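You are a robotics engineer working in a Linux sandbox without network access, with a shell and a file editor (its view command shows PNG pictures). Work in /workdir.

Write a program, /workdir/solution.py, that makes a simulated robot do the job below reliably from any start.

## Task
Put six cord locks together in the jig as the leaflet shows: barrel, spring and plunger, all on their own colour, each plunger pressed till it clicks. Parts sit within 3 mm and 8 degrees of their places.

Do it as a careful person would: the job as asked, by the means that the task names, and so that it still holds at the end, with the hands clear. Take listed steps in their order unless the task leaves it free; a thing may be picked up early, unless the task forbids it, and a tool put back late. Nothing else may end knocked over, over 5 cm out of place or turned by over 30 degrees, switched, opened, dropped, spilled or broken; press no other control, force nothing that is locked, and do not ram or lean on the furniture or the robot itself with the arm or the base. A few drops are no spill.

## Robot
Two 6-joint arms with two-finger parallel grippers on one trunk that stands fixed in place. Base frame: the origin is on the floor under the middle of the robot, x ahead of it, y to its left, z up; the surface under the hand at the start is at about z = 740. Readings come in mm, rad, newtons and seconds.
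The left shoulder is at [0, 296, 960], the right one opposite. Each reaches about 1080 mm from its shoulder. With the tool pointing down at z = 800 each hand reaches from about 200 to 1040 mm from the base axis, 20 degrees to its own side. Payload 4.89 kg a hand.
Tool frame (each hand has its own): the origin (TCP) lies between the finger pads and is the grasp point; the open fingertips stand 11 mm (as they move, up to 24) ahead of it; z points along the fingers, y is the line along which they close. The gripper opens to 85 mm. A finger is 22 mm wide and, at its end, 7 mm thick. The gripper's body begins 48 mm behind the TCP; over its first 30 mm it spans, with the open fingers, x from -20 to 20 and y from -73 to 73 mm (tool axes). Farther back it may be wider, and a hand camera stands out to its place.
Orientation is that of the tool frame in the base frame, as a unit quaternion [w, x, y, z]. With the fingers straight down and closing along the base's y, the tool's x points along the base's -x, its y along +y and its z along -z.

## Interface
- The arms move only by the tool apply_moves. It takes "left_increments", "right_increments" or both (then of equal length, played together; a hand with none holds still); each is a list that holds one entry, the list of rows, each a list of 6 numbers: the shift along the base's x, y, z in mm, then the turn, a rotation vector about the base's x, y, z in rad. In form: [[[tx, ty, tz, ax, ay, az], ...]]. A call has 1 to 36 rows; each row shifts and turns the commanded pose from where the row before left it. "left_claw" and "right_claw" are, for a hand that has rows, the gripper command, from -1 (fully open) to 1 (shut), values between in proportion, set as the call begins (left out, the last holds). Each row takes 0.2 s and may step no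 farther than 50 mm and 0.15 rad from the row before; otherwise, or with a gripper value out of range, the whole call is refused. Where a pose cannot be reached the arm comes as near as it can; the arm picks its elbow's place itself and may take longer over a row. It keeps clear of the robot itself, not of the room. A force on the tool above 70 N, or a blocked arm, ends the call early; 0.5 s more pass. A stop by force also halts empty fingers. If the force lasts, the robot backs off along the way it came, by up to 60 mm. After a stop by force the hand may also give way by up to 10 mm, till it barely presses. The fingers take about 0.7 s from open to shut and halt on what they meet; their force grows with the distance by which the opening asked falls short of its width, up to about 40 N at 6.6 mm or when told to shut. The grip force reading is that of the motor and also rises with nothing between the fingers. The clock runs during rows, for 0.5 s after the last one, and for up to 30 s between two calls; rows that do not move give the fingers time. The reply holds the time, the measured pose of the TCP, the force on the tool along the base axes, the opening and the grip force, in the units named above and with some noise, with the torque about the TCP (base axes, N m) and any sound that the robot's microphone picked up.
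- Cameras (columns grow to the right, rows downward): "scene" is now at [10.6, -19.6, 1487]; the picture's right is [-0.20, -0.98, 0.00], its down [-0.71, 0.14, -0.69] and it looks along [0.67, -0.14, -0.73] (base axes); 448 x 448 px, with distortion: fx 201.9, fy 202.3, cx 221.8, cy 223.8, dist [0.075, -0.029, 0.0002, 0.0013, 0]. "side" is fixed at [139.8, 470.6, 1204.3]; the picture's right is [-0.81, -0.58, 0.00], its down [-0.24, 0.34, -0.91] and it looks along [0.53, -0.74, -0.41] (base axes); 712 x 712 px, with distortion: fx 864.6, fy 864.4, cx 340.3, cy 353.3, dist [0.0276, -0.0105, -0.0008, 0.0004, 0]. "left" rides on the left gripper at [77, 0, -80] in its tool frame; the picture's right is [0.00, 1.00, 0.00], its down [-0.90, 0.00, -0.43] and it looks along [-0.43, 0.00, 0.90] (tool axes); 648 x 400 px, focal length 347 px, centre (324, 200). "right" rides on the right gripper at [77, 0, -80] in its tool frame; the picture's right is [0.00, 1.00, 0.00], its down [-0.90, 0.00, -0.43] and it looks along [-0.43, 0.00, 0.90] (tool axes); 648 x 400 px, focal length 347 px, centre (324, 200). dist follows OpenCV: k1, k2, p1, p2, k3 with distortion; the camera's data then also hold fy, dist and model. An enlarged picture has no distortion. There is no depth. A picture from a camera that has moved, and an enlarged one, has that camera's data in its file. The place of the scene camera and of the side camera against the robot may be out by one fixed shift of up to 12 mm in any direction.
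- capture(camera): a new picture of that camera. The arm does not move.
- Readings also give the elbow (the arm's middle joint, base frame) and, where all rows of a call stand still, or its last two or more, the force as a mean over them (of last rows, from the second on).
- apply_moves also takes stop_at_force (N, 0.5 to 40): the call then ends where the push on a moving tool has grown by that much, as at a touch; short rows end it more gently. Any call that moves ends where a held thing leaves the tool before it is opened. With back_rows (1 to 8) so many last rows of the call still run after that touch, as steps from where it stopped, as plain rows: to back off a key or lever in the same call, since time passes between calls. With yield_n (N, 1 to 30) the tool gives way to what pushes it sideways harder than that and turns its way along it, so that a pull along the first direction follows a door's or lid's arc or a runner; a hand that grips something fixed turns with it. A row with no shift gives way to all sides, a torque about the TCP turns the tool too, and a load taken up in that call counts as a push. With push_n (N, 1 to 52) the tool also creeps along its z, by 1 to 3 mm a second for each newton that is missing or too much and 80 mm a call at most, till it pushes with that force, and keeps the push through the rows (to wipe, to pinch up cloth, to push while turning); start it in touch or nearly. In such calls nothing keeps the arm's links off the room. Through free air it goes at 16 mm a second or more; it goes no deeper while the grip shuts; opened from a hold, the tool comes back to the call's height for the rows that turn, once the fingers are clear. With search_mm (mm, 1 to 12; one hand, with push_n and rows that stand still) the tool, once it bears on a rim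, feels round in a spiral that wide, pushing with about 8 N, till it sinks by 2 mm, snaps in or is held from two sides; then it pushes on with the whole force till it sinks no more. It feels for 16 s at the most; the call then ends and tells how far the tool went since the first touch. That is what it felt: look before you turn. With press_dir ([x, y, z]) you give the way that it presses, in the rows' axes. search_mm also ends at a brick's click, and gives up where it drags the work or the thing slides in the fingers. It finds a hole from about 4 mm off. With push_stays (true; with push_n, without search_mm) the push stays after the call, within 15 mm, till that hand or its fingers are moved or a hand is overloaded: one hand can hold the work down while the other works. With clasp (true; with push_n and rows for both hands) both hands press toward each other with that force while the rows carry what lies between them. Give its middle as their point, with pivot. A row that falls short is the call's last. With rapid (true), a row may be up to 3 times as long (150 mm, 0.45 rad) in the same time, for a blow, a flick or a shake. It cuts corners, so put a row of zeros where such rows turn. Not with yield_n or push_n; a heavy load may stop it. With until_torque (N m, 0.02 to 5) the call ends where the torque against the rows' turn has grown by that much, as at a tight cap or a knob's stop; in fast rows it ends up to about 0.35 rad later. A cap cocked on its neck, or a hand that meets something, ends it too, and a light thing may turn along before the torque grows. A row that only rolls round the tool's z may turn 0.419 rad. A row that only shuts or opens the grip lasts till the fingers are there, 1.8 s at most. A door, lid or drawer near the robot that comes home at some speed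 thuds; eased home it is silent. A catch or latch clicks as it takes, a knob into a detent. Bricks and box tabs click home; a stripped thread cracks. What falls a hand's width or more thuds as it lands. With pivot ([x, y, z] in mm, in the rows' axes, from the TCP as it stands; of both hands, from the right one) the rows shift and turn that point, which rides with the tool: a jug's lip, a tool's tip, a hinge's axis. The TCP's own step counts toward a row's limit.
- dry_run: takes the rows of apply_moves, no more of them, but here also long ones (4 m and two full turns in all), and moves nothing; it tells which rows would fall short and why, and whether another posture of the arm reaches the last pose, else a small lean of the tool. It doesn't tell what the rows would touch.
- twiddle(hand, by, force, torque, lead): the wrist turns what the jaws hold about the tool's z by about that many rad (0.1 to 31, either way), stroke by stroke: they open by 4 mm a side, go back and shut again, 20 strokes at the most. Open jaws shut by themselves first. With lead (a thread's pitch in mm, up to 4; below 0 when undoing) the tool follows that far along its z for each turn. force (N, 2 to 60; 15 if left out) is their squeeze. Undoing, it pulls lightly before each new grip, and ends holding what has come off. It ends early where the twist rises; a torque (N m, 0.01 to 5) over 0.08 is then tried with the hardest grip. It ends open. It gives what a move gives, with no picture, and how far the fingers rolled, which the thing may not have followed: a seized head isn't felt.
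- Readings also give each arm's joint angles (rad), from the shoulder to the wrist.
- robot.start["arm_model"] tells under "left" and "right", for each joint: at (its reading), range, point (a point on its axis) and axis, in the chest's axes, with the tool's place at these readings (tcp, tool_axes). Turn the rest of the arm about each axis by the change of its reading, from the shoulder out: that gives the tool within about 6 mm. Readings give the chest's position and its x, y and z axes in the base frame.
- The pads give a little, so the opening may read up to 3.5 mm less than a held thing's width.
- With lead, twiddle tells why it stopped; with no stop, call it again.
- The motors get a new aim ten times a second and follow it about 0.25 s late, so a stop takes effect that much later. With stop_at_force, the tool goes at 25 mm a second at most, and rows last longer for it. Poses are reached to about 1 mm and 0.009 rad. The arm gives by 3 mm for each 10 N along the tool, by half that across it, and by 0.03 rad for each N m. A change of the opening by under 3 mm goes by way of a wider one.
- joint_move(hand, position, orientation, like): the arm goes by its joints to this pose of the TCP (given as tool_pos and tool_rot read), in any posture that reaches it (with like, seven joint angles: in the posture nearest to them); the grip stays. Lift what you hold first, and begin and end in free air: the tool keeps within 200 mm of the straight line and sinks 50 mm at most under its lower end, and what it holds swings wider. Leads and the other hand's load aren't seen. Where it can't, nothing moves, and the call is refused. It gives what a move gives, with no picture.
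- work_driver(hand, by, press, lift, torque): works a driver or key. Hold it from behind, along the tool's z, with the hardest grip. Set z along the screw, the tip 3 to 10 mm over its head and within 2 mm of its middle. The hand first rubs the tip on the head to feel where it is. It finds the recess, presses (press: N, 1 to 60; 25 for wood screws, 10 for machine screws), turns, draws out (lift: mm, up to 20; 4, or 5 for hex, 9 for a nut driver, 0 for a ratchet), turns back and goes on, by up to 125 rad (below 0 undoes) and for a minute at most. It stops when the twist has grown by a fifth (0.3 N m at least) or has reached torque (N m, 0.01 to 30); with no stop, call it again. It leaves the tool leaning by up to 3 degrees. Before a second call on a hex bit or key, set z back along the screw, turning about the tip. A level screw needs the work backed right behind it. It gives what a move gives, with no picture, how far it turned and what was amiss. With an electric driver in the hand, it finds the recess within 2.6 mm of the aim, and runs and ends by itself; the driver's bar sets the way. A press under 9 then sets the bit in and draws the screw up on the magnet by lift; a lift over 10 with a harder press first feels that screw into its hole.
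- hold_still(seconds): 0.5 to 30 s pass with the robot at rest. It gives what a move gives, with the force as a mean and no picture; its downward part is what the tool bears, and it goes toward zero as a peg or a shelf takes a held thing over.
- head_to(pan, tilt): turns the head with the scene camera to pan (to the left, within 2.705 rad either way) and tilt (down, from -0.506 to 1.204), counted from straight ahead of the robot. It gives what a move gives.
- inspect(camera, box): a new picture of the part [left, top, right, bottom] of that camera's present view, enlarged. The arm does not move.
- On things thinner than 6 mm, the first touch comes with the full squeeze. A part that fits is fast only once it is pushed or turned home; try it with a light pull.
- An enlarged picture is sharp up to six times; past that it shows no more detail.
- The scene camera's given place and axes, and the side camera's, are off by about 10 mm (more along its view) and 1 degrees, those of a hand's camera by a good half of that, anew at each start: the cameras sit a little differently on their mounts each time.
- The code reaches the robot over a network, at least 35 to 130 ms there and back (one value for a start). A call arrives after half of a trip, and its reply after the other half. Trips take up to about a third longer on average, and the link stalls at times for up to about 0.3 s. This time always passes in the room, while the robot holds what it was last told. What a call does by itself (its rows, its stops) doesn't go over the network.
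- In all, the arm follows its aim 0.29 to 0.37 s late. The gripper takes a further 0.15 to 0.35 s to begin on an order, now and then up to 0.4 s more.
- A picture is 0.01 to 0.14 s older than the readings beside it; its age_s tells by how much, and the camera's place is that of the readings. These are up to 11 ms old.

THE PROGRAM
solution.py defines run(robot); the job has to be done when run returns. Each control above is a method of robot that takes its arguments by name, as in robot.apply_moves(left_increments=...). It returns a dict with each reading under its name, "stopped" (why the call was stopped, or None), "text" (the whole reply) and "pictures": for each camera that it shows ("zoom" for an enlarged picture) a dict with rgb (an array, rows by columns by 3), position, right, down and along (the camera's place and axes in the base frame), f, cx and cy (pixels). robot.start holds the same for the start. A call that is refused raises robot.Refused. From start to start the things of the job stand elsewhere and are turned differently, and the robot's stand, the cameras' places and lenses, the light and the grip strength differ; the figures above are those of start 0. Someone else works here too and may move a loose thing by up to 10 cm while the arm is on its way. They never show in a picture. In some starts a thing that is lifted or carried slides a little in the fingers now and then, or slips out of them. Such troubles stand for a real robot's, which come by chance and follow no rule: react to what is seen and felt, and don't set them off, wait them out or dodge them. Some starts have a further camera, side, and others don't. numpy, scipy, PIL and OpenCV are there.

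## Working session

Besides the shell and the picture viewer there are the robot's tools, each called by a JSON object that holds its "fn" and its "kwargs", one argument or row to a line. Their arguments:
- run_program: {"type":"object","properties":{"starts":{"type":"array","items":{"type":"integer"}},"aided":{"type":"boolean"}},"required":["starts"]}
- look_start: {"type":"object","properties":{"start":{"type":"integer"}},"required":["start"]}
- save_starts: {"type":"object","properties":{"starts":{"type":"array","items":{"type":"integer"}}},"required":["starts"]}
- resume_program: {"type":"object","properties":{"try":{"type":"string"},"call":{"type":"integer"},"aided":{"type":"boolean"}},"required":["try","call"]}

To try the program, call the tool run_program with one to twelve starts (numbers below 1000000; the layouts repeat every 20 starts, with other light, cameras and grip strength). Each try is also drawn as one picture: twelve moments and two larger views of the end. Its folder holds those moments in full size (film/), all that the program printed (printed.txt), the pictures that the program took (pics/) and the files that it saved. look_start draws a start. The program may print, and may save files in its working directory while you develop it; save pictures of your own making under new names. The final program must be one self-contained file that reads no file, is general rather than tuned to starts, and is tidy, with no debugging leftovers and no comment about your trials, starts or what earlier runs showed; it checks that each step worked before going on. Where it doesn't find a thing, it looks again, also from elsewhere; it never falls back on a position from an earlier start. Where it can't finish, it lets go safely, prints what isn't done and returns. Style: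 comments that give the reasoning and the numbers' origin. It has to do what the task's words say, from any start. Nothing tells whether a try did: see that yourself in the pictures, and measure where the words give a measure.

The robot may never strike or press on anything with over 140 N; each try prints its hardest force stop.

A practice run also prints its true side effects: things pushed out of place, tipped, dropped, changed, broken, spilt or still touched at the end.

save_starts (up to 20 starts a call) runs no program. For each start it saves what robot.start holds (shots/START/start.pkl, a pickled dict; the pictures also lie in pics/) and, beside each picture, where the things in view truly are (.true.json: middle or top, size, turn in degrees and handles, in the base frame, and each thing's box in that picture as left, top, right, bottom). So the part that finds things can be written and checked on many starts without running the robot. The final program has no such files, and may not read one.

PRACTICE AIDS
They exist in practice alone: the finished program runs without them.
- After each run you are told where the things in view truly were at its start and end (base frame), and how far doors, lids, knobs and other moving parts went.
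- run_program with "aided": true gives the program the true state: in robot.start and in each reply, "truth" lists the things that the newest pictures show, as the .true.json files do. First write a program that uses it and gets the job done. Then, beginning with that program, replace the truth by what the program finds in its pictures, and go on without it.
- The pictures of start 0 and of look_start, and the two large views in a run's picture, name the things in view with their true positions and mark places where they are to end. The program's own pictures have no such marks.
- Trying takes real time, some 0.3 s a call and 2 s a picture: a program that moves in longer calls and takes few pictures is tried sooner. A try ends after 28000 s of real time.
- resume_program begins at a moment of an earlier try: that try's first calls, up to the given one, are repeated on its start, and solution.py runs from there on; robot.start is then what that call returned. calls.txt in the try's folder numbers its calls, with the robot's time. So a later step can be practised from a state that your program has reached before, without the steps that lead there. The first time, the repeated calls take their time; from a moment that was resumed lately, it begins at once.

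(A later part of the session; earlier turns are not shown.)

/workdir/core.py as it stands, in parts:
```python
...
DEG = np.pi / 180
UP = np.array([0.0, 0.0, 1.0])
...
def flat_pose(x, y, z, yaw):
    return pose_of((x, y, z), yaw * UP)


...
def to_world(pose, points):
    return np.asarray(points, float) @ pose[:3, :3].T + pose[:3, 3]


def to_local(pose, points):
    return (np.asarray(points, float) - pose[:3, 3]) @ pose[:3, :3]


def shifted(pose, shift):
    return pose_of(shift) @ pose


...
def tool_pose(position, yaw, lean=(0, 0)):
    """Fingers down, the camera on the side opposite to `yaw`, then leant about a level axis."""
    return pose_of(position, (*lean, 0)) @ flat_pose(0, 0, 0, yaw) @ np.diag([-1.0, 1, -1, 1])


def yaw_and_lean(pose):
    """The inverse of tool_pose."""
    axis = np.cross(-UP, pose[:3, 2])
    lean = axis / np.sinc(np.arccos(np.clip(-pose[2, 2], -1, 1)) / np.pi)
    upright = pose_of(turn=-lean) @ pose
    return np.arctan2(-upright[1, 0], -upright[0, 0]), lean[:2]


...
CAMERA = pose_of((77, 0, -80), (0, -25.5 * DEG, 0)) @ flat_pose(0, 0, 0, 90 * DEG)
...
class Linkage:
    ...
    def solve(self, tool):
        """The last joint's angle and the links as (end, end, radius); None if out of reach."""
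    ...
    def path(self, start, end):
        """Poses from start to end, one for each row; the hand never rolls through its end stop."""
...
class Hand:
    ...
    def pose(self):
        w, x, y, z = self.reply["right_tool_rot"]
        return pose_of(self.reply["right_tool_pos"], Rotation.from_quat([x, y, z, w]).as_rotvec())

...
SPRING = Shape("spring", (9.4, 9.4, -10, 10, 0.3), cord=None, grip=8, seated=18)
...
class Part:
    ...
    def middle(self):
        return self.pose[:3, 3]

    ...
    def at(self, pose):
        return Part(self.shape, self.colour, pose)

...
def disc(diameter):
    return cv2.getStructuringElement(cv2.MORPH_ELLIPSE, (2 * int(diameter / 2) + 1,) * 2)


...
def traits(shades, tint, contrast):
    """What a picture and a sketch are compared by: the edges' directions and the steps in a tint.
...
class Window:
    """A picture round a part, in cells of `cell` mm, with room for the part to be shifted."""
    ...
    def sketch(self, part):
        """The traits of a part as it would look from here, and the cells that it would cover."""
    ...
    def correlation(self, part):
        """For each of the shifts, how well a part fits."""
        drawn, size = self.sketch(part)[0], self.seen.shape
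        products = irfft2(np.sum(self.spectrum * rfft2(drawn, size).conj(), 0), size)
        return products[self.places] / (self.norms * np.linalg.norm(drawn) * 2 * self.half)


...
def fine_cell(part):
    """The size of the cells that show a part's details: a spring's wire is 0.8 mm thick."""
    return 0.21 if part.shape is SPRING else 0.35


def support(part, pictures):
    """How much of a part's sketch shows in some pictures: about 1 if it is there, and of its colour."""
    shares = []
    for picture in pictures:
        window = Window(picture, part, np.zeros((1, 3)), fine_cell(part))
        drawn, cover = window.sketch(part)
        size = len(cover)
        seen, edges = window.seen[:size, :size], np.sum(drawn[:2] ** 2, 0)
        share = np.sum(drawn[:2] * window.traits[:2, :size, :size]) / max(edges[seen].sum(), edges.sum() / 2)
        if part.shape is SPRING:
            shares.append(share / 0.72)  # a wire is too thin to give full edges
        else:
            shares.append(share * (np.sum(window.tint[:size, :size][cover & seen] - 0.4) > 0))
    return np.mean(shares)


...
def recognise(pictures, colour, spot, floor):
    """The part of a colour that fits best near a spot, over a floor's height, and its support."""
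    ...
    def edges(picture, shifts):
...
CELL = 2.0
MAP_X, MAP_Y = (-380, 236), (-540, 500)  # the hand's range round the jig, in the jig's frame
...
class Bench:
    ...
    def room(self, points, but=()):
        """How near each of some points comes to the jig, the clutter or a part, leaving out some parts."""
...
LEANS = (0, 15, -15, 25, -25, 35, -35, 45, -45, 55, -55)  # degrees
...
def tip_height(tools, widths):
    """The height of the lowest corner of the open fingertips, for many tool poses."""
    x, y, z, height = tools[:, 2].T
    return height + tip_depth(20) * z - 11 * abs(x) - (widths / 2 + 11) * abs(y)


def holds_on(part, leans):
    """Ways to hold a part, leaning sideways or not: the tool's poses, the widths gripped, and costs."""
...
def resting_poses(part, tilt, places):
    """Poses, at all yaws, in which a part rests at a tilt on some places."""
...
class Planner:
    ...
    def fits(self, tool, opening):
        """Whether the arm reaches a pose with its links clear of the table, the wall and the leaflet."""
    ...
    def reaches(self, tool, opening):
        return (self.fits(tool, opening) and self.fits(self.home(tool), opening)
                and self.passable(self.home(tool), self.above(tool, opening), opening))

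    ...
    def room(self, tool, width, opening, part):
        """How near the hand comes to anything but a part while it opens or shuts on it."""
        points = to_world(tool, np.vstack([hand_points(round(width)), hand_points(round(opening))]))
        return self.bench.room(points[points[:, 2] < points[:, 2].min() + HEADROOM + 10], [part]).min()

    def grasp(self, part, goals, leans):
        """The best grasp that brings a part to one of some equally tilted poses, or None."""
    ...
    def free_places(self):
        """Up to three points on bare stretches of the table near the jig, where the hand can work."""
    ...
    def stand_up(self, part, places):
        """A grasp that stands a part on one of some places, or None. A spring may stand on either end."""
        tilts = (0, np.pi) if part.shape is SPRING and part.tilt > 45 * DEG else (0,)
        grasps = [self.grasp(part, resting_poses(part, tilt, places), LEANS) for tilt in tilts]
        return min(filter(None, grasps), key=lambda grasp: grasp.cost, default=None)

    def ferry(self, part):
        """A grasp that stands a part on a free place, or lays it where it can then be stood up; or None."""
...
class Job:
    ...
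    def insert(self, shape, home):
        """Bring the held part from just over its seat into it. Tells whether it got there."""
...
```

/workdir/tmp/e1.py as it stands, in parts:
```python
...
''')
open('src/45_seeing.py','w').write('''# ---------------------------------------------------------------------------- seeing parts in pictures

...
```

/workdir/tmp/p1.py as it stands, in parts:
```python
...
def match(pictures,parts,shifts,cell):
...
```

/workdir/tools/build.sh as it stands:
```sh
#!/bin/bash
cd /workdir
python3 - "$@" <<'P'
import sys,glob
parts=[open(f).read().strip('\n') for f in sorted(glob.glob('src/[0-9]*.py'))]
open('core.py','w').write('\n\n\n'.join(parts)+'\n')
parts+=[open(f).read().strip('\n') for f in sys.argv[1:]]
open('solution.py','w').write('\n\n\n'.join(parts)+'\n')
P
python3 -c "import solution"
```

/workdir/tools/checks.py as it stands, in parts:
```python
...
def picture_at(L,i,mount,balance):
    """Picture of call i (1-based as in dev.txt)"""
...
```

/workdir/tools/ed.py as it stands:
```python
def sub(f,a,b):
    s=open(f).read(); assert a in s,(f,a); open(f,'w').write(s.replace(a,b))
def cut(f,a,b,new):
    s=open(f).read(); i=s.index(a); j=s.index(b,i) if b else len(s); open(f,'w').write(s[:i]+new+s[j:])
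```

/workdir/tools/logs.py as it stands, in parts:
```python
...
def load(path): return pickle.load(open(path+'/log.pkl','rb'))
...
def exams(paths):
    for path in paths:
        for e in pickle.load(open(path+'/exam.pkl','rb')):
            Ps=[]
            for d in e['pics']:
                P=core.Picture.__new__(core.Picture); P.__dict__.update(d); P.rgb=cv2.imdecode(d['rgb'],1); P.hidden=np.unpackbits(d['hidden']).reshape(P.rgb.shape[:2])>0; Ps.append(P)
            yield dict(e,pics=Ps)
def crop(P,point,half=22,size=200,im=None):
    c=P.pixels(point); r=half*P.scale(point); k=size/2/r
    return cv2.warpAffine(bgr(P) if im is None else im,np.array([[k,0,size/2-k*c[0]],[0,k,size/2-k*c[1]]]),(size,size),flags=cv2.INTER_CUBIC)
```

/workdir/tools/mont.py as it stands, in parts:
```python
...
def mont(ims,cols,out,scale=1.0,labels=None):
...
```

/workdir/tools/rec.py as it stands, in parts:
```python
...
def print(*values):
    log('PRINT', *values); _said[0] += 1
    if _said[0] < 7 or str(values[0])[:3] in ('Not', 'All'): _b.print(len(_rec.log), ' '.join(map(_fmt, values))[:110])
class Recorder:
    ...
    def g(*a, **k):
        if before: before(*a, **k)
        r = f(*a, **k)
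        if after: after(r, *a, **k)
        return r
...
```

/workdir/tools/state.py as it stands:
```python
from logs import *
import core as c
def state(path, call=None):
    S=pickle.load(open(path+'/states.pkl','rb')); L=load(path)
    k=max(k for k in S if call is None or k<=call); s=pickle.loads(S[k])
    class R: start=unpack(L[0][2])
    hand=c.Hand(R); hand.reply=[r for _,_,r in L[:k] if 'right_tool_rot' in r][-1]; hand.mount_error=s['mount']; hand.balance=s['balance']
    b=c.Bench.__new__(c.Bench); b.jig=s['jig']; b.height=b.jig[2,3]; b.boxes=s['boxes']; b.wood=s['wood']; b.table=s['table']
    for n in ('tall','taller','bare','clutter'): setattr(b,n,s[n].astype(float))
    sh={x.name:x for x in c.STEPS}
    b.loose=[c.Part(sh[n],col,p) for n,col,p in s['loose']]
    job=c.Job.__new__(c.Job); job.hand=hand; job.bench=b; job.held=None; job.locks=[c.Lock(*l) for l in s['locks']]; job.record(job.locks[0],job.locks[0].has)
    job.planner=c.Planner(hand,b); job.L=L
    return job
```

```bash
cd /workdir && df -h . | tail -1; du -sh runs; cat > tools/exset.py <<'P'
from checks import *
def exam_list(path, colour=None):
    L=load(path); S={k:v for k,v in pickle.load(open(path+'/states.pkl','rb')).items()}; s=pickle.loads(list(S.values())[0]); prev=''
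    for line in open(path+'/dev.txt'):
        m=re.match(r'(\d+) examine (\w+) \[(\S+) (\S+) (\S+)\] -> (.*)',line)
        if m and colour in (None,m[2]):
            i=int(m[1]); n=4 if '4 views' in prev else 2
            idx=[j for j in range(i,i-4*n,-1) if L[j-1][0]=='inspect'][:n][::-1]; spot=np.array([float(m[k]) for k in (3,4,5)])
            T=[t for j in range(i-4,min(i+2,len(L))) for t in L[j][2].get('truth',[]) if np.hypot(*(np.array(t['centre'])-spot)[:2])<13 and (('spring' in t['name'])==(m[2]=='steel'))]
            yield dict(call=i,colour=m[2],spot=spot,pics=[picture_at(L,j,s['mount'],s['balance']) for j in idx],truth=T[0] if T else None,result=m[6],path=path,floor=s['jig'][2,3],jig=s['jig'])
        prev=line
P
cat > tmp/t3.py <<'P'
import sys; sys.path.insert(0,'tools')
from exset import *
ims=[];lab=[]
for e in exam_list('runs/024_start49','steel'):
    if e['call'] in (217,456,135,814):
        for P in e['pics']: ims.append(crop(P,e['spot'],24,300)); lab.append('%d %s'%(e['call'],e['result']))
mont(ims,4,'tmp/b1.png',labels=lab)
P
python3 tmp/t3.py
```

```text
/dev/vda        252G  3.7G   78G   5% /
2.2G	runs
```

View /workdir/tmp/b1.png

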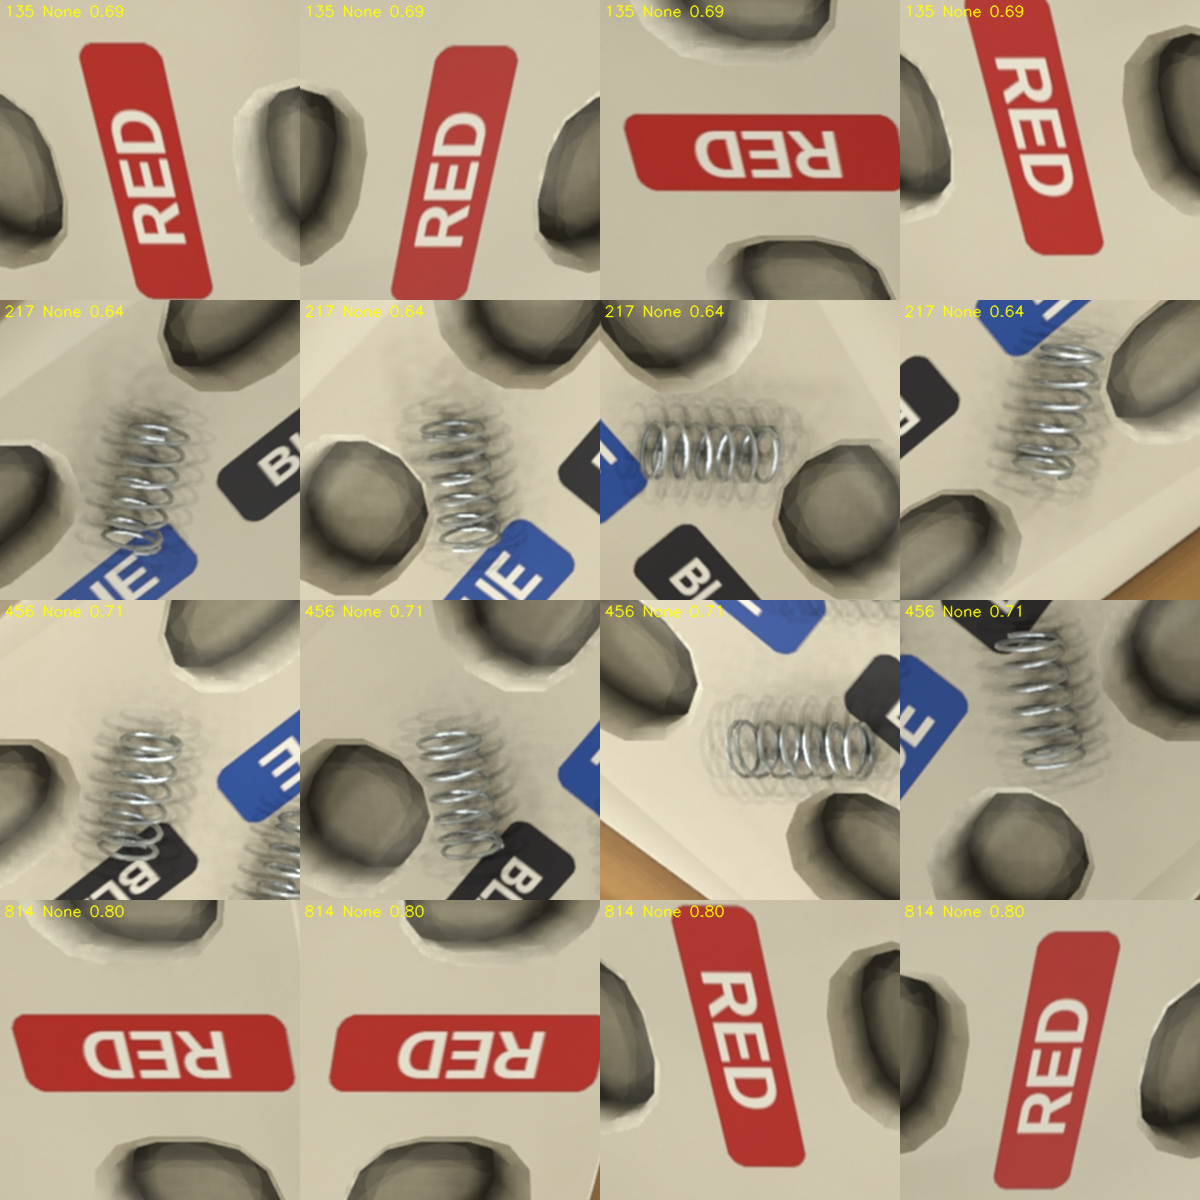

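```bash
cd /workdir && ls -la runs/019*/exam.pkl runs/020*/exam.pkl | wc -l; ls runs/022*/log.pkl 2>/dev/null | wc -l; cat > tmp/t4.py <<'P'
import sys; sys.path.insert(0,'tools')
import os; os.environ['OMP_NUM_THREADS']='1'
from exset import *
from core import *
cv2.setNumThreads(1)
def metrics(part,pics):
    out=[]
    for P in pics:
        w=Window(P,part,np.zeros((1,3)),fine_cell(part)); drawn,cover=w.sketch(part); n=len(cover)
        seen=w.seen[:n,:n]; T=w.traits[:,:n,:n]; edges=np.sum(drawn[:2]**2,0)
        share=np.sum(drawn[:2]*T[:2])/max(edges[seen].sum(),edges.sum()/2)/0.72
        near=cv2.dilate(cover.astype(np.uint8),disc(7))>0
        ncc=np.sum(drawn[:2]*T[:2])/np.sqrt(edges[seen].sum()*np.sum(T[:2]**2*near)+1e-6)
        tint=np.sum(drawn[2]*T[2])/np.sqrt(np.sum(drawn[2]**2*seen)*np.sum(T[2]**2*near)+1e-6)
        out.append((share,ncc,tint,w.correlation(part)[0]))
    return np.mean(out,0)
def cases(k):
    if k==0:
        for e in exam_list('runs/024_start49','steel'):
            if float(e['result'].split()[-1])>0.5: yield e
    else:
        for e in exam_list('runs/024_start29','steel'):
            if float(e['result'].split()[-1])>0.5: yield e
        for e in exams(sorted(glob.glob('runs/019*')+glob.glob('runs/020*'))):
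            if e['colour']=='steel': yield dict(e,call=0,floor=e['jig'][2,3])
out=[]
for e in cases(int(sys.argv[1])):
    for n in (2,4):
        if len(e['pics'])<n: continue
        part,s=recognise(e['pics'][:n],'steel',e['spot'],e['floor'])
        if part is None: continue
        ok=e['truth'] is not None and np.linalg.norm(part.middle-e['truth']['centre'])<3
        print(e['call'],n,'TRUE ' if ok else 'false' if e['truth'] is None else 'off  ',to_local(e['jig'],part.middle).round(),'t%.0f'%(part.tilt/DEG),metrics(part,e['pics'][:n]),flush=True)
P
(timeout 560 python3 tmp/t4.py 0 > tmp/o1.txt 2>&1 &) ; timeout 560 python3 tmp/t4.py 1 > tmp/o2.txt 2>&1; sleep 5; cat tmp/o1.txt tmp/o2.txt | sort -k3,3 -k2,2 | cut -c1-90
```

```text
12
0
0 2 TRUE  [  3. -17.  26.] t0 [0.83 0.55 0.15 0.26]
0 2 TRUE  [ -4. 105.   5.] t90 [0.79 0.56 0.76 0.53]
0 2 TRUE  [-12. -70.  27.] t1 [0.72 0.47 0.57 0.32]
0 2 TRUE  [-43.  56.  26.] t0 [0.88 0.57 0.72 0.46]
0 2 TRUE  [-72.  43.   5.] t89 [0.84 0.57 0.89 0.63]
0 2 TRUE  [-99. 124.   5.] t90 [0.75 0.51 0.81 0.5 ]
0 2 TRUE  [20. 99.  6.] t90 [0.85 0.61 0.83 0.61]
0 2 TRUE  [30. 30. 26.] t0 [0.58 0.43 0.47 0.33]
111 2 TRUE  [-196.  228.   10.] t0 [1.2  0.73 1.05 0.75]
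115 2 TRUE  [-198.  118.   10.] t0 [1.15 0.73 1.07 0.76]
123 2 TRUE  [-196.  227.   10.] t0 [1.16 0.74 1.   0.74]
123 2 TRUE  [-73.   8.   5.] t89 [0.96 0.68 0.93 0.68]
127 2 TRUE  [ 28. -51.  11.] t90 [1.24 0.76 0.95 0.61]
139 2 TRUE  [-198.  117.   10.] t0 [1.06 0.71 1.06 0.75]
143 2 TRUE  [ 28. -51.  11.] t89 [1.14 0.71 0.91 0.58]
147 2 TRUE  [-26. -51.  11.] t89 [1.2  0.74 1.   0.6 ]
147 2 TRUE  [-26. -51.  11.] t90 [1.14 0.7  0.95 0.57]
151 2 TRUE  [-72.   8.   5.] t90 [0.94 0.66 0.99 0.73]
151 2 TRUE  [124. 120.  10.] t0 [1.14 0.72 1.04 0.74]
160 2 TRUE  [125. 120.  10.] t0 [1.13 0.72 1.06 0.76]
177 2 TRUE  [ 15. -23.  21.] t90 [0.59 0.48 0.49 0.36]
192 2 TRUE  [-26. -53.  11.] t89 [1.07 0.68 0.95 0.56]
211 2 TRUE  [-72.   9.   5.] t90 [1.   0.68 0.94 0.7 ]
217 2 TRUE  [ 16. -22.  21.] t89 [0.66 0.54 0.49 0.38]
219 2 TRUE  [ 13. -22.  21.] t91 [0.77 0.61 0.65 0.44]
236 2 TRUE  [ 98. -92.   5.] t90 [0.96 0.68 0.95 0.72]
258 2 TRUE  [-15. -30.  21.] t91 [0.73 0.58 0.8  0.51]
263 2 TRUE  [-72.   8.   5.] t90 [0.91 0.65 0.97 0.71]
275 2 TRUE  [ 15. -22.  21.] t91 [0.72 0.58 0.61 0.42]
276 2 TRUE  [ 129. -142.    5.] t90 [1.01 0.69 0.95 0.73]
316 2 TRUE  [-73.   8.   5.] t90 [0.98 0.69 0.94 0.71]
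400 2 TRUE  [-73.   8.   5.] t90 [0.88 0.63 0.93 0.68]
456 2 TRUE  [-15. -32.  21.] t90 [0.69 0.56 0.79 0.5 ]
489 2 TRUE  [-169. -108.   10.] t0 [1.13 0.72 1.02 0.75]
490 2 TRUE  [-73.   8.   5.] t89 [0.99 0.7  0.97 0.72]
526 2 TRUE  [-173. -111.    5.] t91 [0.93 0.65 0.79 0.64]
545 2 TRUE  [ 99. -90.  11.] t0 [1.12 0.71 1.   0.73]
635 2 TRUE  [ 129. -142.    5.] t90 [1.03 0.7  0.95 0.72]
652 2 TRUE  [102. -49.   5.] t90 [1.   0.72 0.88 0.72]
671 2 TRUE  [-170.  118.   10.] t0 [1.16 0.76 1.02 0.75]
0 4 TRUE  [  3. -16.  27.] t0 [0.87 0.56 0.09 0.25]
0 4 TRUE  [ -4. 105.   5.] t90 [0.86 0.59 0.77 0.55]
0 4 TRUE  [ 21. 100.   5.] t90 [0.81 0.58 0.77 0.56]
0 4 TRUE  [-11. -70.  26.] t0 [0.88 0.55 0.68 0.42]
0 4 TRUE  [-42.  56.  26.] t0 [0.63 0.43 0.53 0.33]
0 4 TRUE  [-72.  43.   5.] t89 [0.84 0.58 0.86 0.61]
0 4 TRUE  [-98. 124.   5.] t90 [0.78 0.53 0.83 0.51]
0 4 TRUE  [31. 31. 26.] t0 [0.63 0.46 0.57 0.35]
177 4 TRUE  [ 14. -22.  21.] t90 [0.7  0.55 0.44 0.39]
217 4 TRUE  [ 15. -22.  21.] t90 [0.65 0.55 0.62 0.42]
219 4 TRUE  [ 13. -22.  21.] t90 [0.76 0.58 0.42 0.37]
258 4 TRUE  [-14. -30.  21.] t90 [0.74 0.58 0.77 0.51]
275 4 TRUE  [ 15. -22.  21.] t90 [0.68 0.55 0.54 0.38]
456 4 TRUE  [-15. -32.  21.] t90 [0.71 0.58 0.78 0.51]
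115 2 false [  1. -40.  16.] t20 [0.55 0.38 0.33 0.25]
119 2 false [-2. 12. 19.] t21 [0.53 0.31 0.4  0.26]
131 2 false [  1. -40.  16.] t21 [0.53 0.37 0.27 0.24]
135 2 false [-4. 50. 10.] t25 [0.69 0.35 0.29 0.21]
139 2 false [ -5. -52.  33.] t23 [0.57 0.36 0.43 0.26]
143 2 false [-0. 51. 18.] t14 [0.51 0.33 0.26 0.21]
255 2 false [ -6. -51.  35.] t22 [0.58 0.36 0.53 0.28]
259 2 false [ 1.  4. 17.] t89 [0.49 0.3  0.31 0.23]
324 2 false [ -6. -50.  35.] t21 [0.61 0.39 0.47 0.29]
336 2 false [-200.  213.   32.] t61 [0.51 0.35 0.33 0.3 ]
388 2 false [-4. 50. 10.] t25 [0.7  0.35 0.28 0.2 ]
396 2 false [  3. -12.  21.] t22 [0.59 0.34 0.29 0.21]
404 2 false [  2. -39.  21.] t21 [0.51 0.3  0.25 0.18]
412 2 false [ 2. 11. 22.] t27 [0.59 0.35 0.39 0.24]
115 4 false [ -2. -38.  12.] t21 [0.41 0.27 0.26 0.17]
135 4 false [ 7. 51. 16.] t80 [0.37 0.27 0.32 0.18]
139 4 false [  3. -65.  20.] t37 [0.35 0.28 0.27 0.15]
255 4 false [  3. -57.  12.] t20 [0.38 0.25 0.16 0.14]
324 4 false [  3. -57.  12.] t18 [0.4  0.25 0.1  0.14]
388 4 false [ 7. 50. 16.] t81 [0.37 0.27 0.33 0.18]
396 4 false [  4. -15.  15.] t68 [0.38 0.3  0.2  0.16]
412 4 false [-2. 13. 11.] t40 [0.41 0.24 0.25 0.17]
```

```bash
cd /workdir && python3 - <<'P'
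import sys; sys.path.insert(0,'tools')
from ed import *
cut('src/45_seeing.py','''        seen, edges = window.seen''','''    return np.mean(shares)''','''        seen, found = window.seen[:size, :size], window.traits[:2, :size, :size]
        common, edges = np.sum(drawn[:2] * found), np.sum(drawn[:2] ** 2, 0)
        expected = max(edges[seen].sum(), edges.sum() / 2)
        if part.shape is SPRING:  # on a pale ground its wire is faint, so only the pattern counts
            near = cv2.dilate(np.uint8(cover), disc(7))
            shares.append(common / np.sqrt(expected * np.sum(near * found ** 2) + 1) / 0.6)
        else:
            shares.append(common / expected * (np.sum(window.tint[:size, :size][cover & seen] - 0.4) > 0))
''')
P
tools/build.sh tools/rec.py; cat > tmp/t5.py <<'P'
import sys; sys.path.insert(0,'tools')
import os; os.environ['OMP_NUM_THREADS']='1'
from exset import *
from core import *
cv2.setNumThreads(1)
k=int(sys.argv[1])
for n,e in enumerate(e for e in exam_list('runs/024_start49','steel') if e['result'].startswith('None') and (abs(to_local(e['jig'],e['spot']))[:2]>(52,78)).any()):
    if n%2!=k: continue
    part,s=recognise(e['pics'][:2],'steel',e['spot'],e['floor'])
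    print(e['call'],e['result'],'->','%.2f'%s,part and part.middle,e['truth'] and e['truth']['centre'],flush=True)
P
(timeout 400 python3 tmp/t5.py 0 > tmp/o1.txt 2>&1 &) ; timeout 400 python3 tmp/t5.py 1 > tmp/o2.txt 2>&1; sleep 5; cat tmp/o1.txt tmp/o2.txt | sort -k5,5 -n -r| cut -c1-90 | head -20; wc -l tmp/o1.txt tmp/o2.txt
```

```text
798 4 false [-60. 500.  15.] t41 [0.44 0.35 0.2  0.16]
798 2 false [-59. 497.  14.] t21 [0.49 0.35 0.18 0.16]
814 4 false [-2. 52. 25.] t18 [0.42 0.23 0.15 0.13]
879 2 false [-0. 51. 17.] t14 [0.51 0.32 0.28 0.21]
814 2 false [-0. 50. 19.] t20 [0.77 0.37 0.22 0.21]
620 4 false [ 33. 133.  27.] t82 [0.39 0.33 0.2  0.17]
620 2 false [ 28. 127.  39.] t38 [0.54 0.37 0.33 0.2 ]
826 4 TRUE  [ 15. -22.  21.] t90 [0.67 0.54 0.57 0.39]
826 2 TRUE  [ 15. -22.  21.] t91 [0.69 0.56 0.64 0.42]
789 4 false [-1. 14. 14.] t19 [0.52 0.28 0.23 0.17]
789 2 false [-2. 12. 19.] t20 [0.6  0.34 0.4  0.26]
684 4 false [-1. 12. 11.] t39 [0.44 0.26 0.26 0.18]
867 2 TRUE  [-73.   8.   5.] t90 [0.96 0.68 0.93 0.7 ]
781 2 TRUE  [-73.   8.   5.] t89 [0.95 0.67 0.9  0.67]
668 2 TRUE  [-72.   8.   5.] t90 [0.92 0.65 0.94 0.7 ]
660 4 false [ 7. 50. 16.] t81 [0.37 0.27 0.33 0.18]
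660 2 false [ 4. 50. 10.] t27 [0.7  0.33 0.26 0.19]
684 2 false [ 3. 12. 21.] t24 [0.57 0.34 0.36 0.22]
676 2 false [  2. -12.  22.] t29 [0.6  0.36 0.34 0.22]
579 4 false [  2. -13.  21.] t43 [0.38 0.25 0.29 0.18]
  48 tmp/o1.txt
  24 tmp/o2.txt
  72 total
```

```bash
cd /workdir && pgrep -af "tmp/t[45]"; grep -ah -- '->' tmp/o1.txt tmp/o2.txt | sort -k5,5 -n -r| cut -c1-90 | head -14;  grep -ah -- '->' tmp/o1.txt tmp/o2.txt | wc -l
```

```text
2107 timeout 560 python3 tmp/t4.py 0
523 None 0.66 -> 0.69 [688.16 319.43 750.25] None
891 None 0.55 -> 0.68 [687.43 317.96 750.75] None
709 None 0.29 -> 0.65 [ 820.24 -341.47  749.23] None
155 None 0.44 -> 0.62 [685.   320.4  748.52] None
603 None 0.45 -> 0.61 [685.21 320.55 748.22] None
527 None 0.38 -> 0.61 [ 543.02 -226.64  762.09] None
1379 None 0.41 -> 0.61 [684.95 320.01 748.27] None
955 None 0.37 -> 0.60 [ 543.88 -226.07  763.81] None
798 None 0.57 -> 0.59 [684.71 320.42 749.11] None
951 None 0.39 -> 0.58 [602.83 317.42 749.4 ] None
620 None 0.55 -> 0.58 [773.18 -53.31 779.51] None
336 None 0.51 -> 0.58 [544.62  29.59 777.99] None
1299 None 0.36 -> 0.56 [599.33 319.21 755.9 ] None
692 None 0.36 -> 0.55 [598.51 319.21 755.35] None
48
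```

```bash
cd /workdir && kill 2107 2108; python3 - <<'P'
import sys; sys.path.insert(0,'tools')
from ed import *
cut('src/45_seeing.py','''        if part.shape is SPRING:  # on a pale''','''        else:
            shares.append(common''','''        if part.shape is SPRING:  # its wire can be faint and print is bold, so the pattern counts more than its strength
            energy = np.sum(cv2.dilate(np.uint8(cover), disc(7)) * found ** 2)
            shares.append(2 * common / np.sqrt(expected * (energy + expected / 2)))
''')
P
tools/build.sh tools/rec.py; sed -n '1290,1400p' runs/024_start49/calls.txt | head -5; grep -vE "confirm|into|slide|held|insert|examine steel|4 views" runs/024_start49/dev.txt | sed -n '36,70p' | cut -c1-170; grep -E "pick steel|PRINT" runs/024_start29/dev.txt | cut -c1-170
```

```text
1290 2509.4 s inspect
1291 2514.4 s apply_moves
1292 2514.5 s inspect
1293 2516.9 s apply_moves
1294 2517.0 s inspect
1088 examine black [874.3 -321.2 758.2] -> black barrel [874.7 -321.3 758.2] t0 y34.5 1.01
1088 pick black barrel [874.7 -321.3 758.2] t0 y34.5 lean [0.0 -0.0] hold [0.0 0.0 27.2] 20 34 to black barrel [770.9 -232.1 764.2] t0 y89.9
1108 pick steel spring [869.7 -60.5 750.2] t0 y-117.0 lean [0.0 -0.0] hold [-0.0 0.0 24.7] 9.40 23.40 to steel spring [718.9 -232.1 786.2] t0 y-120.1
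1129 pick steel spring [547.2 -62.6 750.2] t0 y159.0 lean [0.0 -0.0] hold [0.0 0.0 24.7] 9.40 23.40 to steel spring [770.9 -232.1 786.2] t0 y164.9
1152 pick steel spring [549.2 47.4 750.2] t0 y96.0 lean [0.0 -0.0] hold [0.0 0.0 24.7] 9.40 23.40 to steel spring [718.9 -180.1 786.2] t0 y89.9
1171 pick steel spring [672.5 -171.6 744.9] t90 y-78.0 lean [10.1 -33.6] hold [-21.5 -5.8 -13.9] 9.40 23.40 to steel spring [574.8 -290.0 750.2] t180 y174.5
1190 pick steel spring [573.3 -288.4 750.2] t0 y-165.0 lean [0.0 -0.0] hold [-0.0 0.0 24.7] 9.40 23.40 to steel spring [770.9 -180.1 786.2] t0 y-165.1
1259 examine red [680.9 -244.1 754.2] -> red plunger [678.9 -244.4 754.2] t0 y86.0 0.90
1263 examine red [548.7 -445.9 754.2] -> red plunger [547.1 -443.5 754.2] t0 y98.0 0.86
1267 examine blue [648.8 -288.0 754.2] -> blue plunger [650.1 -288.5 754.2] t0 y-1.5 1.04
1271 examine blue [566.7 -397.9 754.2] -> blue plunger [567.3 -398.7 754.2] t0 y151.5 1.07
1275 examine black [750.8 -284.1 754.2] -> black plunger [750.3 -285.6 754.2] t0 y18.0 0.82
1279 examine black [841.0 -162.2 754.2] -> black plunger [841.9 -161.5 754.2] t0 y79.5 0.98
1401 Traceback (most recent call last):
  File "solution.py", line 1707, in run
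    try: _run(_rec)
         ~~~~^^^^^^
  File "solution.py", line 1629, in run
    task()
    ~~~~^^
  File "solution.py", line 1591, in work
    self.recover()
    ~~~~~~~~~~~~^^
  File "solution.py", line 1579, in recover
    self.take_stock()
    ~~~~~~~~~~~~~~~^^
  File "solution.py", line 1676, in g
    r = f(*a, **k)
  File "solution.py", line 1345, in take_stock
    pictures = self.survey(shift, yaw)
  File "solution.py", line 1334, in survey
    self.travel(tool)
    ~~~~~~~~~~~^^^^^^
  File "solution.py", line 1278, in travel
    self.follow(*self.planner.route(goal), rest=2)
181 PRINT Looking again, as a spring has got away.
219 pick steel spring [758.0 -201.8 761.1] t89 y-140.9 lean [-2.0 2.2] hold [-22.3 6.0 0.5] 9.40 23.40 to steel spring [845.0 -269.8 744.9] t90 y-137.4
258 pick steel spring [730.4 -210.4 761.1] t90 y-134.0 lean [-0.0 0.0] hold [21.7 -5.8 0.0] 9.40 23.40 to steel spring [875.0 -319.8 744.9] t90 y-134.0
410 pick steel spring [869.4 -60.1 750.2] t0 y-117.0 lean [0.0 -0.0] hold [0.0 0.0 24.7] 9.40 23.40 to steel spring [719.0 -231.9 786.2] t0 y-120.0
429 pick steel spring [547.3 -62.1 750.2] t0 y153.0 lean [0.0 -0.0] hold [-0.0 0.0 24.7] 9.40 23.40 to steel spring [771.0 -231.8 786.2] t0 y150.0
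451 pick steel spring [549.3 47.7 750.2] t0 y102.0 lean [0.0 -0.0] hold [-0.0 -0.0 24.7] 9.40 23.40 to steel spring [718.9 -179.9 786.2] t0 y105.0
471 pick steel spring [672.5 -171.5 745.0] t91 y-81.2 lean [10.2 -33.6] hold [-21.2 -5.7 -14.2] 9.40 23.40 to steel spring [575.0 -290.0 750.2] t180 y174.6
489 pick steel spring [575.9 -288.2 750.2] t0 y-165.0 lean [0.0 -0.0] hold [0.0 0.0 24.7] 9.40 23.40 to steel spring [770.9 -179.8 786.2] t0 y-165.0
507 pick steel spring [843.2 -272.2 745.0] t90 y43.3 lean [2.0 -2.2] hold [-21.0 5.6 -0.2] 9.40 23.40 to steel spring [575.0 -290.0 744.9] t90 y42.0
526 pick steel spring [572.3 -291.6 745.0] t89 y43.3 lean [-40.4 -37.3] hold [-8.9 -15.4 17.1] 9.40 23.40 to steel spring [845.0 -269.8 750.2] t0 y-17.2
545 pick steel spring [844.3 -269.3 750.2] t0 y3.0 lean [0.0 -0.0] hold [0.0 0.0 24.7] 9.40 23.40 to steel spring [718.9 -127.9 786.2] t0 y0.0
635 pick steel spring [873.6 -321.4 744.9] t90 y-134.0 lean [-2.2 2.1] hold [18.9 10.9 0.0] 9.40 23.40 to steel spring [845.0 -229.8 744.9] t90 y-164.0
652 pick steel spring [846.7 -229.1 744.9] t90 y-165.0 lean [-34.4 -6.8] hold [21.5 5.8 13.8] 9.40 23.40 to steel spring [574.8 -60.0 750.2] t0 y-86.5
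671 pick steel spring [574.7 -61.7 750.2] t0 y-93.0 lean [0.0 -0.0] hold [0.0 0.0 24.7] 9.40 23.40 to steel spring [770.9 -127.8 786.2] t0 y-90.0
762 PRINT The blue plunger has slid in the fingers and is taken afresh.
861 PRINT All six cord locks are put together.
```

```bash
cd /workdir && awk '$1>=545 && $1<=640' runs/024_start29/dev.txt | cut -c1-150; cat > tmp/t2.py <<'P'
import sys; sys.path.insert(0,'tools'); sys.path.insert(0,'.')
from state import *
from core import *
import time
for call in (570,635):
  job=state('runs/024_start29',call)
  for p in job.bench.loose:
    if p.shape is SPRING and p.tilt>1:
        pl=job.planner; places=pl.free_places(); print(call,p.middle,np.array(places))
        t=time.time(); g=pl.ferry(p); print(g and g.cost, time.time()-t)
        for place in places:
            print([int(bool(pl.stand_up(p.at(goal), places))) for goal in resting_poses(p, 90 * DEG, [place])], [int(bool(pl.grasp(p,[goal],LEANS))) for goal in resting_poses(p, 90 * DEG, [place])])
P
python3 tmp/t2.py
```

```text
545 examine steel [844.8 -269.7 750.5] -> steel spring [844.3 -269.3 750.2] t0 y3.0 1.13
545 pick steel spring [844.3 -269.3 750.2] t0 y3.0 lean [0.0 -0.0] hold [0.0 0.0 24.7] 9.40 23.40 to steel spring [718.9 -127.9 786.2] t0 y0.0
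548   confirm steel spring [844.3 -269.3 750.2] t0 y3.0 -> [-0.1 0.4 0.0] 1.15
551   held [0.2 0.0 24.5] 9.50
557   slide 0.00
560   insert True [-0.4 -0.4 -2.8] [-0.8 0.0 0.3] 9.50 
564   confirm red barrel [718.9 -127.9 764.2] t0 y90.0 -> [-0.1 0.4 0.0] 1.07
564   into spring 0.00
568   confirm black barrel [719.0 -231.9 764.2] t0 y90.0 -> [0.2 -0.5 0.0] 1.04
568   into spring 0.00
570   confirm black barrel [771.0 -231.8 764.2] t0 y90.0 -> [-0.3 0.4 0.0] 1.04
570   into spring 0.00
572   confirm blue barrel [718.9 -179.9 764.2] t0 y90.0 -> [0.4 0.2 0.0] 1.06
572   into spring 0.00
574   confirm blue barrel [770.9 -179.8 764.2] t0 y90.0 -> [0.2 0.2 0.0] 1.05
574   into spring 0.00
576   confirm red barrel [718.9 -127.9 764.2] t0 y90.0 -> [-0.1 0.6 0.0] 1.07
576   into spring 0.00
578   confirm red barrel [770.9 -127.8 764.2] t0 y90.0 -> [-0.3 0.2 0.0] 1.05
578   into nothing 0.00
607 examine red [681.0 -243.9 754.2] -> red plunger [679.2 -244.1 754.2] t0 y87.0 0.91
611 examine red [549.1 -446.0 754.2] -> red plunger [547.2 -442.9 754.2] t0 y99.0 0.86
615 examine blue [649.0 -287.9 754.2] -> blue plunger [650.3 -287.9 754.2] t0 y-2.0 1.04
619 examine blue [567.1 -398.0 754.2] -> blue plunger [567.5 -398.6 754.2] t0 y152.5 1.08
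623 examine black [840.9 -159.8 754.2] -> black plunger [841.7 -161.2 754.2] t0 y79.5 0.94
631   4 views black plunger [750.6 -285.3 754.3] t0 y19.0 0.78
631 examine black [751.0 -283.9 754.2] -> black plunger [750.6 -285.3 754.2] t0 y19.0 0.80
635 examine steel [871.0 -319.8 754.2] -> steel spring [873.6 -321.4 744.9] t90 y-134.0 1.03
635 stock [] 7 boxes 3
635 pick steel spring [873.6 -321.4 744.9] t90 y-134.0 lean [-2.2 2.1] hold [18.9 10.9 0.0] 9.40 23.40 to steel spring [845.0 -229.8 744.9] t90 y-164.
638   confirm steel spring [873.6 -321.4 744.9] t90 y-134.0 -> [0.1 -0.5 0.0] 0.99
570 [ 873.61 -321.35  744.93] [[ 845.   -269.78  740.19]
 [ 575.01 -290.    740.19]
 [ 885.09 -379.75  740.19]]
None 2.7844460010528564
[0, 0, 0, 0, 0, 0, 0, 0, 0, 0, 0, 0] [1, 1, 1, 1, 1, 1, 1, 1, 1, 1, 1, 1]
[0, 0, 0, 0, 0, 0, 0, 0, 0, 0, 0, 0] [1, 1, 1, 1, 1, 1, 1, 1, 1, 1, 1, 1]
[0, 0, 0, 0, 0, 0, 0, 0, 0, 0, 0, 0] [1, 1, 1, 1, 1, 1, 1, 1, 1, 1, 1, 1]
635 [ 873.58 -321.37  744.89] [[ 844.97 -229.78  740.19]
 [ 844.86  -99.78  740.19]
 [ 874.81  -39.76  740.19]]
0.07996432181636054 1.5609452724456787
[0, 0, 1, 0, 1, 1, 0, 0, 1, 0, 1, 1] [1, 1, 1, 1, 1, 1, 1, 1, 1, 1, 1, 1]
[1, 1, 0, 0, 0, 1, 0, 1, 1, 0, 0, 1] [1, 1, 1, 1, 1, 1, 1, 1, 1, 1, 1, 1]
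[1, 1, 1, 0, 1, 0, 1, 1, 1, 0, 1, 0] [1, 1, 1, 1, 1, 1, 0, 1, 1, 1, 1, 1]
```

```bash
cd /workdir && cat > tmp/t2.py <<'P'
import sys; sys.path.insert(0,'tools'); sys.path.insert(0,'.')
from state import *
from core import *
import time
job=state('runs/024_start29',570); pl=job.planner; b=job.bench
p=[p for p in b.loose if p.shape is SPRING][0]
print([(str(q),q.middle.round()) for q in b.loose])
places=pl.free_places()
for place in places[:2]:
  for yaw in range(0,360,45):
    out=[]
    for lean in (35,45,-35,-45):
        t=flat_pose(0,0,0,yaw*DEG)@tool_pose((0,0,0),0,(0,lean*DEG)); t=shifted(t,place+10*UP-to_world(t,(0,0,24)))
        sol=pl.hand.linkage.solve(t)
        out.append('%d: %s fits%d reach%d room%.0f cam%.0f'%(lean,'ik' if sol else '--',pl.fits(t,16),pl.reaches(t,16),pl.room(t,9,16,p),(t@CAMERA)[2,3]-b.height))
    print(place[:2].round(),yaw,' | '.join(out))
im=np.dstack([np.clip(b.clutter*5,0,255),np.clip(b.bare*5,0,255),np.clip(b.tall*5,0,255)]).astype(np.uint8)
for q in places: 
    c=(to_local(b.jig,q)[:2]-(MAP_X[0],MAP_Y[0]))/CELL; cv2.circle(im,(int(c[1]),int(c[0])),4,(0,0,0),-1)
cv2.imwrite('tmp/b1.png',cv2.resize(im[::-1,::-1],None,fx=2,fy=2))
P
python3 tmp/t2.py
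```

```text
[('red plunger', array([ 679., -244.,  754.])), ('red plunger', array([ 547., -443.,  754.])), ('blue plunger', array([ 650., -288.,  754.])), ('blue plunger', array([ 567., -399.,  754.])), ('black plunger', array([ 841., -161.,  754.])), ('black plunger', array([ 750., -285.,  754.])), ('steel spring', array([ 874., -321.,  745.]))]
[ 845. -270.] 0 35: -- fits0 reach0 room35 cam139 | 45: -- fits0 reach0 room30 cam138 | -35: ik fits1 reach1 room7 cam51 | -45: ik fits1 reach1 room-5 cam29
[ 845. -270.] 45 35: -- fits0 reach0 room27 cam139 | 45: -- fits0 reach0 room20 cam138 | -35: ik fits1 reach1 room13 cam51 | -45: ik fits1 reach1 room14 cam29
[ 845. -270.] 90 35: ik fits1 reach1 room9 cam139 | 45: ik fits1 reach1 room8 cam138 | -35: ik fits0 reach0 room21 cam51 | -45: ik fits0 reach0 room-4 cam29
[ 845. -270.] 135 35: ik fits1 reach1 room16 cam139 | 45: ik fits1 reach1 room1 cam138 | -35: ik fits0 reach0 room21 cam51 | -45: -- fits0 reach0 room-2 cam29
[ 845. -270.] 180 35: -- fits0 reach0 room14 cam139 | 45: -- fits0 reach0 room4 cam138 | -35: -- fits0 reach0 room35 cam51 | -45: -- fits0 reach0 room27 cam29
[ 845. -270.] 225 35: ik fits1 reach1 room13 cam139 | 45: ik fits1 reach1 room14 cam138 | -35: -- fits0 reach0 room21 cam51 | -45: -- fits0 reach0 room-0 cam29
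[ 845. -270.] 270 35: ik fits0 reach0 room22 cam139 | 45: ik fits0 reach0 room16 cam138 | -35: ik fits1 reach1 room9 cam51 | -45: ik fits1 reach1 room4 cam29
[ 845. -270.] 315 35: ik fits0 reach0 room27 cam139 | 45: -- fits0 reach0 room20 cam138 | -35: ik fits1 reach1 room0 cam51 | -45: ik fits1 reach1 room-5 cam29
[ 575. -290.] 0 35: ik fits1 reach1 room18 cam139 | 45: ik fits1 reach1 room12 cam138 | -35: ik fits1 reach1 room25 cam51 | -45: ik fits1 reach1 room25 cam29
[ 575. -290.] 45 35: ik fits1 reach1 room13 cam139 | 45: ik fits1 reach1 room4 cam138 | -35: ik fits1 reach1 room30 cam51 | -45: ik fits1 reach1 room22 cam29
[ 575. -290.] 90 35: ik fits1 reach1 room22 cam139 | 45: ik fits1 reach1 room16 cam138 | -35: ik fits0 reach0 room8 cam51 | -45: ik fits0 reach0 room0 cam29
[ 575. -290.] 135 35: ik fits1 reach1 room18 cam139 | 45: ik fits1 reach1 room13 cam138 | -35: ik fits1 reach1 room13 cam51 | -45: ik fits0 reach0 room4 cam29
[ 575. -290.] 180 35: -- fits0 reach0 room25 cam139 | 45: -- fits0 reach0 room25 cam138 | -35: -- fits0 reach0 room18 cam51 | -45: -- fits0 reach0 room-0 cam29
[ 575. -290.] 225 35: ik fits1 reach1 room30 cam139 | 45: ik fits1 reach1 room22 cam138 | -35: ik fits1 reach1 room13 cam51 | -45: ik fits1 reach1 room-1 cam29
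[ 575. -290.] 270 35: ik fits0 reach0 room18 cam139 | 45: ik fits0 reach0 room13 cam138 | -35: ik fits1 reach1 room22 cam51 | -45: ik fits1 reach1 room-3 cam29
[ 575. -290.] 315 35: ik fits1 reach1 room13 cam139 | 45: ik fits0 reach0 room4 cam138 | -35: ik fits1 reach1 room18 cam51 | -45: ik fits1 reach1 room13 cam29
```

View /workdir/tmp/b1.png

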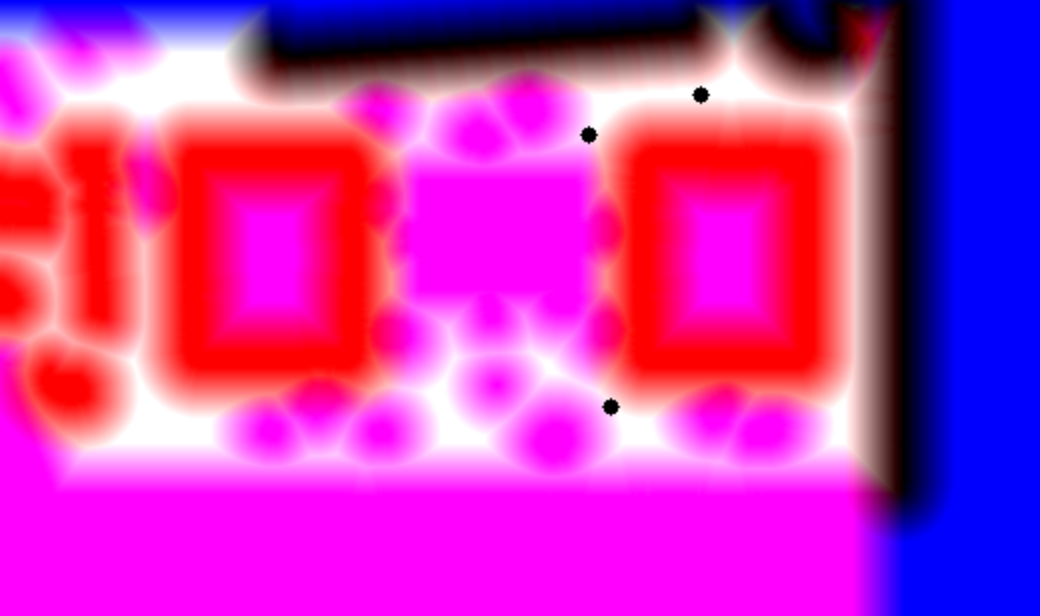

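```bash
cd /workdir && cat > tmp/t2.py <<'P'
import sys; sys.path.insert(0,'tools'); sys.path.insert(0,'.')
from state import *
from core import *
import time
for call in (570,635):
  job=state('runs/024_start29',call); pl=job.planner; b=job.bench
  p=[p for p in b.loose if p.shape is SPRING][0]; print(p.pose.round(3), p.tilt/DEG)
  places=[np.array([575,-290,b.height])]
  q=p.at(resting_poses(p,90*DEG,places)[4])
  tools,widths,costs=holds_on(q,LEANS)
  holds=np.linalg.inv(q.pose)@tools
  for tilt in (0,np.pi):
    goals=resting_poses(q,tilt,places)
    u1=tip_height(goals[0] @ holds, widths) > q.at(goals[0]).foot + 0.8
    u2=np.all([(-e[:, 2, 2] > np.cos(62 * DEG)) & (abs(e[:, 2, 1]) < 0.4) for e in (tools,goals[0]@holds)],0)
    u3=np.all([(e @ CAMERA)[:, 2, 3] > b.height + 36 for e in (tools,goals[0]@holds)],0)
    u=u1&u2&u3
    print(len(u),u1.sum(),(u1&u2).sum(),u.sum())
    ways={}
    for k in np.flatnonzero(u):
        ways.setdefault(tools[k,:3,:3].tobytes(),[]).append(k)
    for ks in ways.values():
        k=min(ks,key=lambda k:costs[k]); t=tools[k]
        print('  lean',yaw_and_lean(t)[1]/DEG,'cost %.2f room %.1f'%(costs[k],pl.room(t,9.4,16.4,q)),'reach',pl.reaches(t,16.4),[int(pl.reaches(g@holds[k],16.4))*round(pl.room(g@holds[k],9.4,16.4,q)) for g in goals])
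P
python3 tmp/t2.py
```

```text
[[  -0.28    0.64   -0.72  873.61]
 [  -0.29    0.65    0.7  -321.35]
 [   0.91    0.41    0.01  744.93]
 [   0.      0.      0.      1.  ]] 89.69644186427968
512 120 0 0
512 120 0 0
[[  -0.32    0.62   -0.72  873.58]
 [  -0.33    0.64    0.69 -321.37]
 [   0.89    0.45    0.    744.89]
 [   0.      0.      0.      1.  ]] 89.99999999999999
672 206 8 3
  lean [ 33.34 -11.01] cost 2.55 room 8.3 reach False [7, 5, 0, 0, 0, 0, 0, 0, 0, 3, 0, -3]
  lean [ 52.9  -15.27] cost 2.35 room -2.7 reach False [17, 15, 15, 22, 28, 30, 0, 0, 12, 0, 0, 12]
672 206 8 3
  lean [-53.87  11.35] cost 2.35 room 8.1 reach True [0, 0, 12, 0, 0, 12, 17, 16, 14, 21, 26, 27]
  lean [-34.61   5.93] cost 2.55 room 18.0 reach True [0, 0, 0, 3, -4, -3, 6, 5, 9, 0, 0, 0]
```

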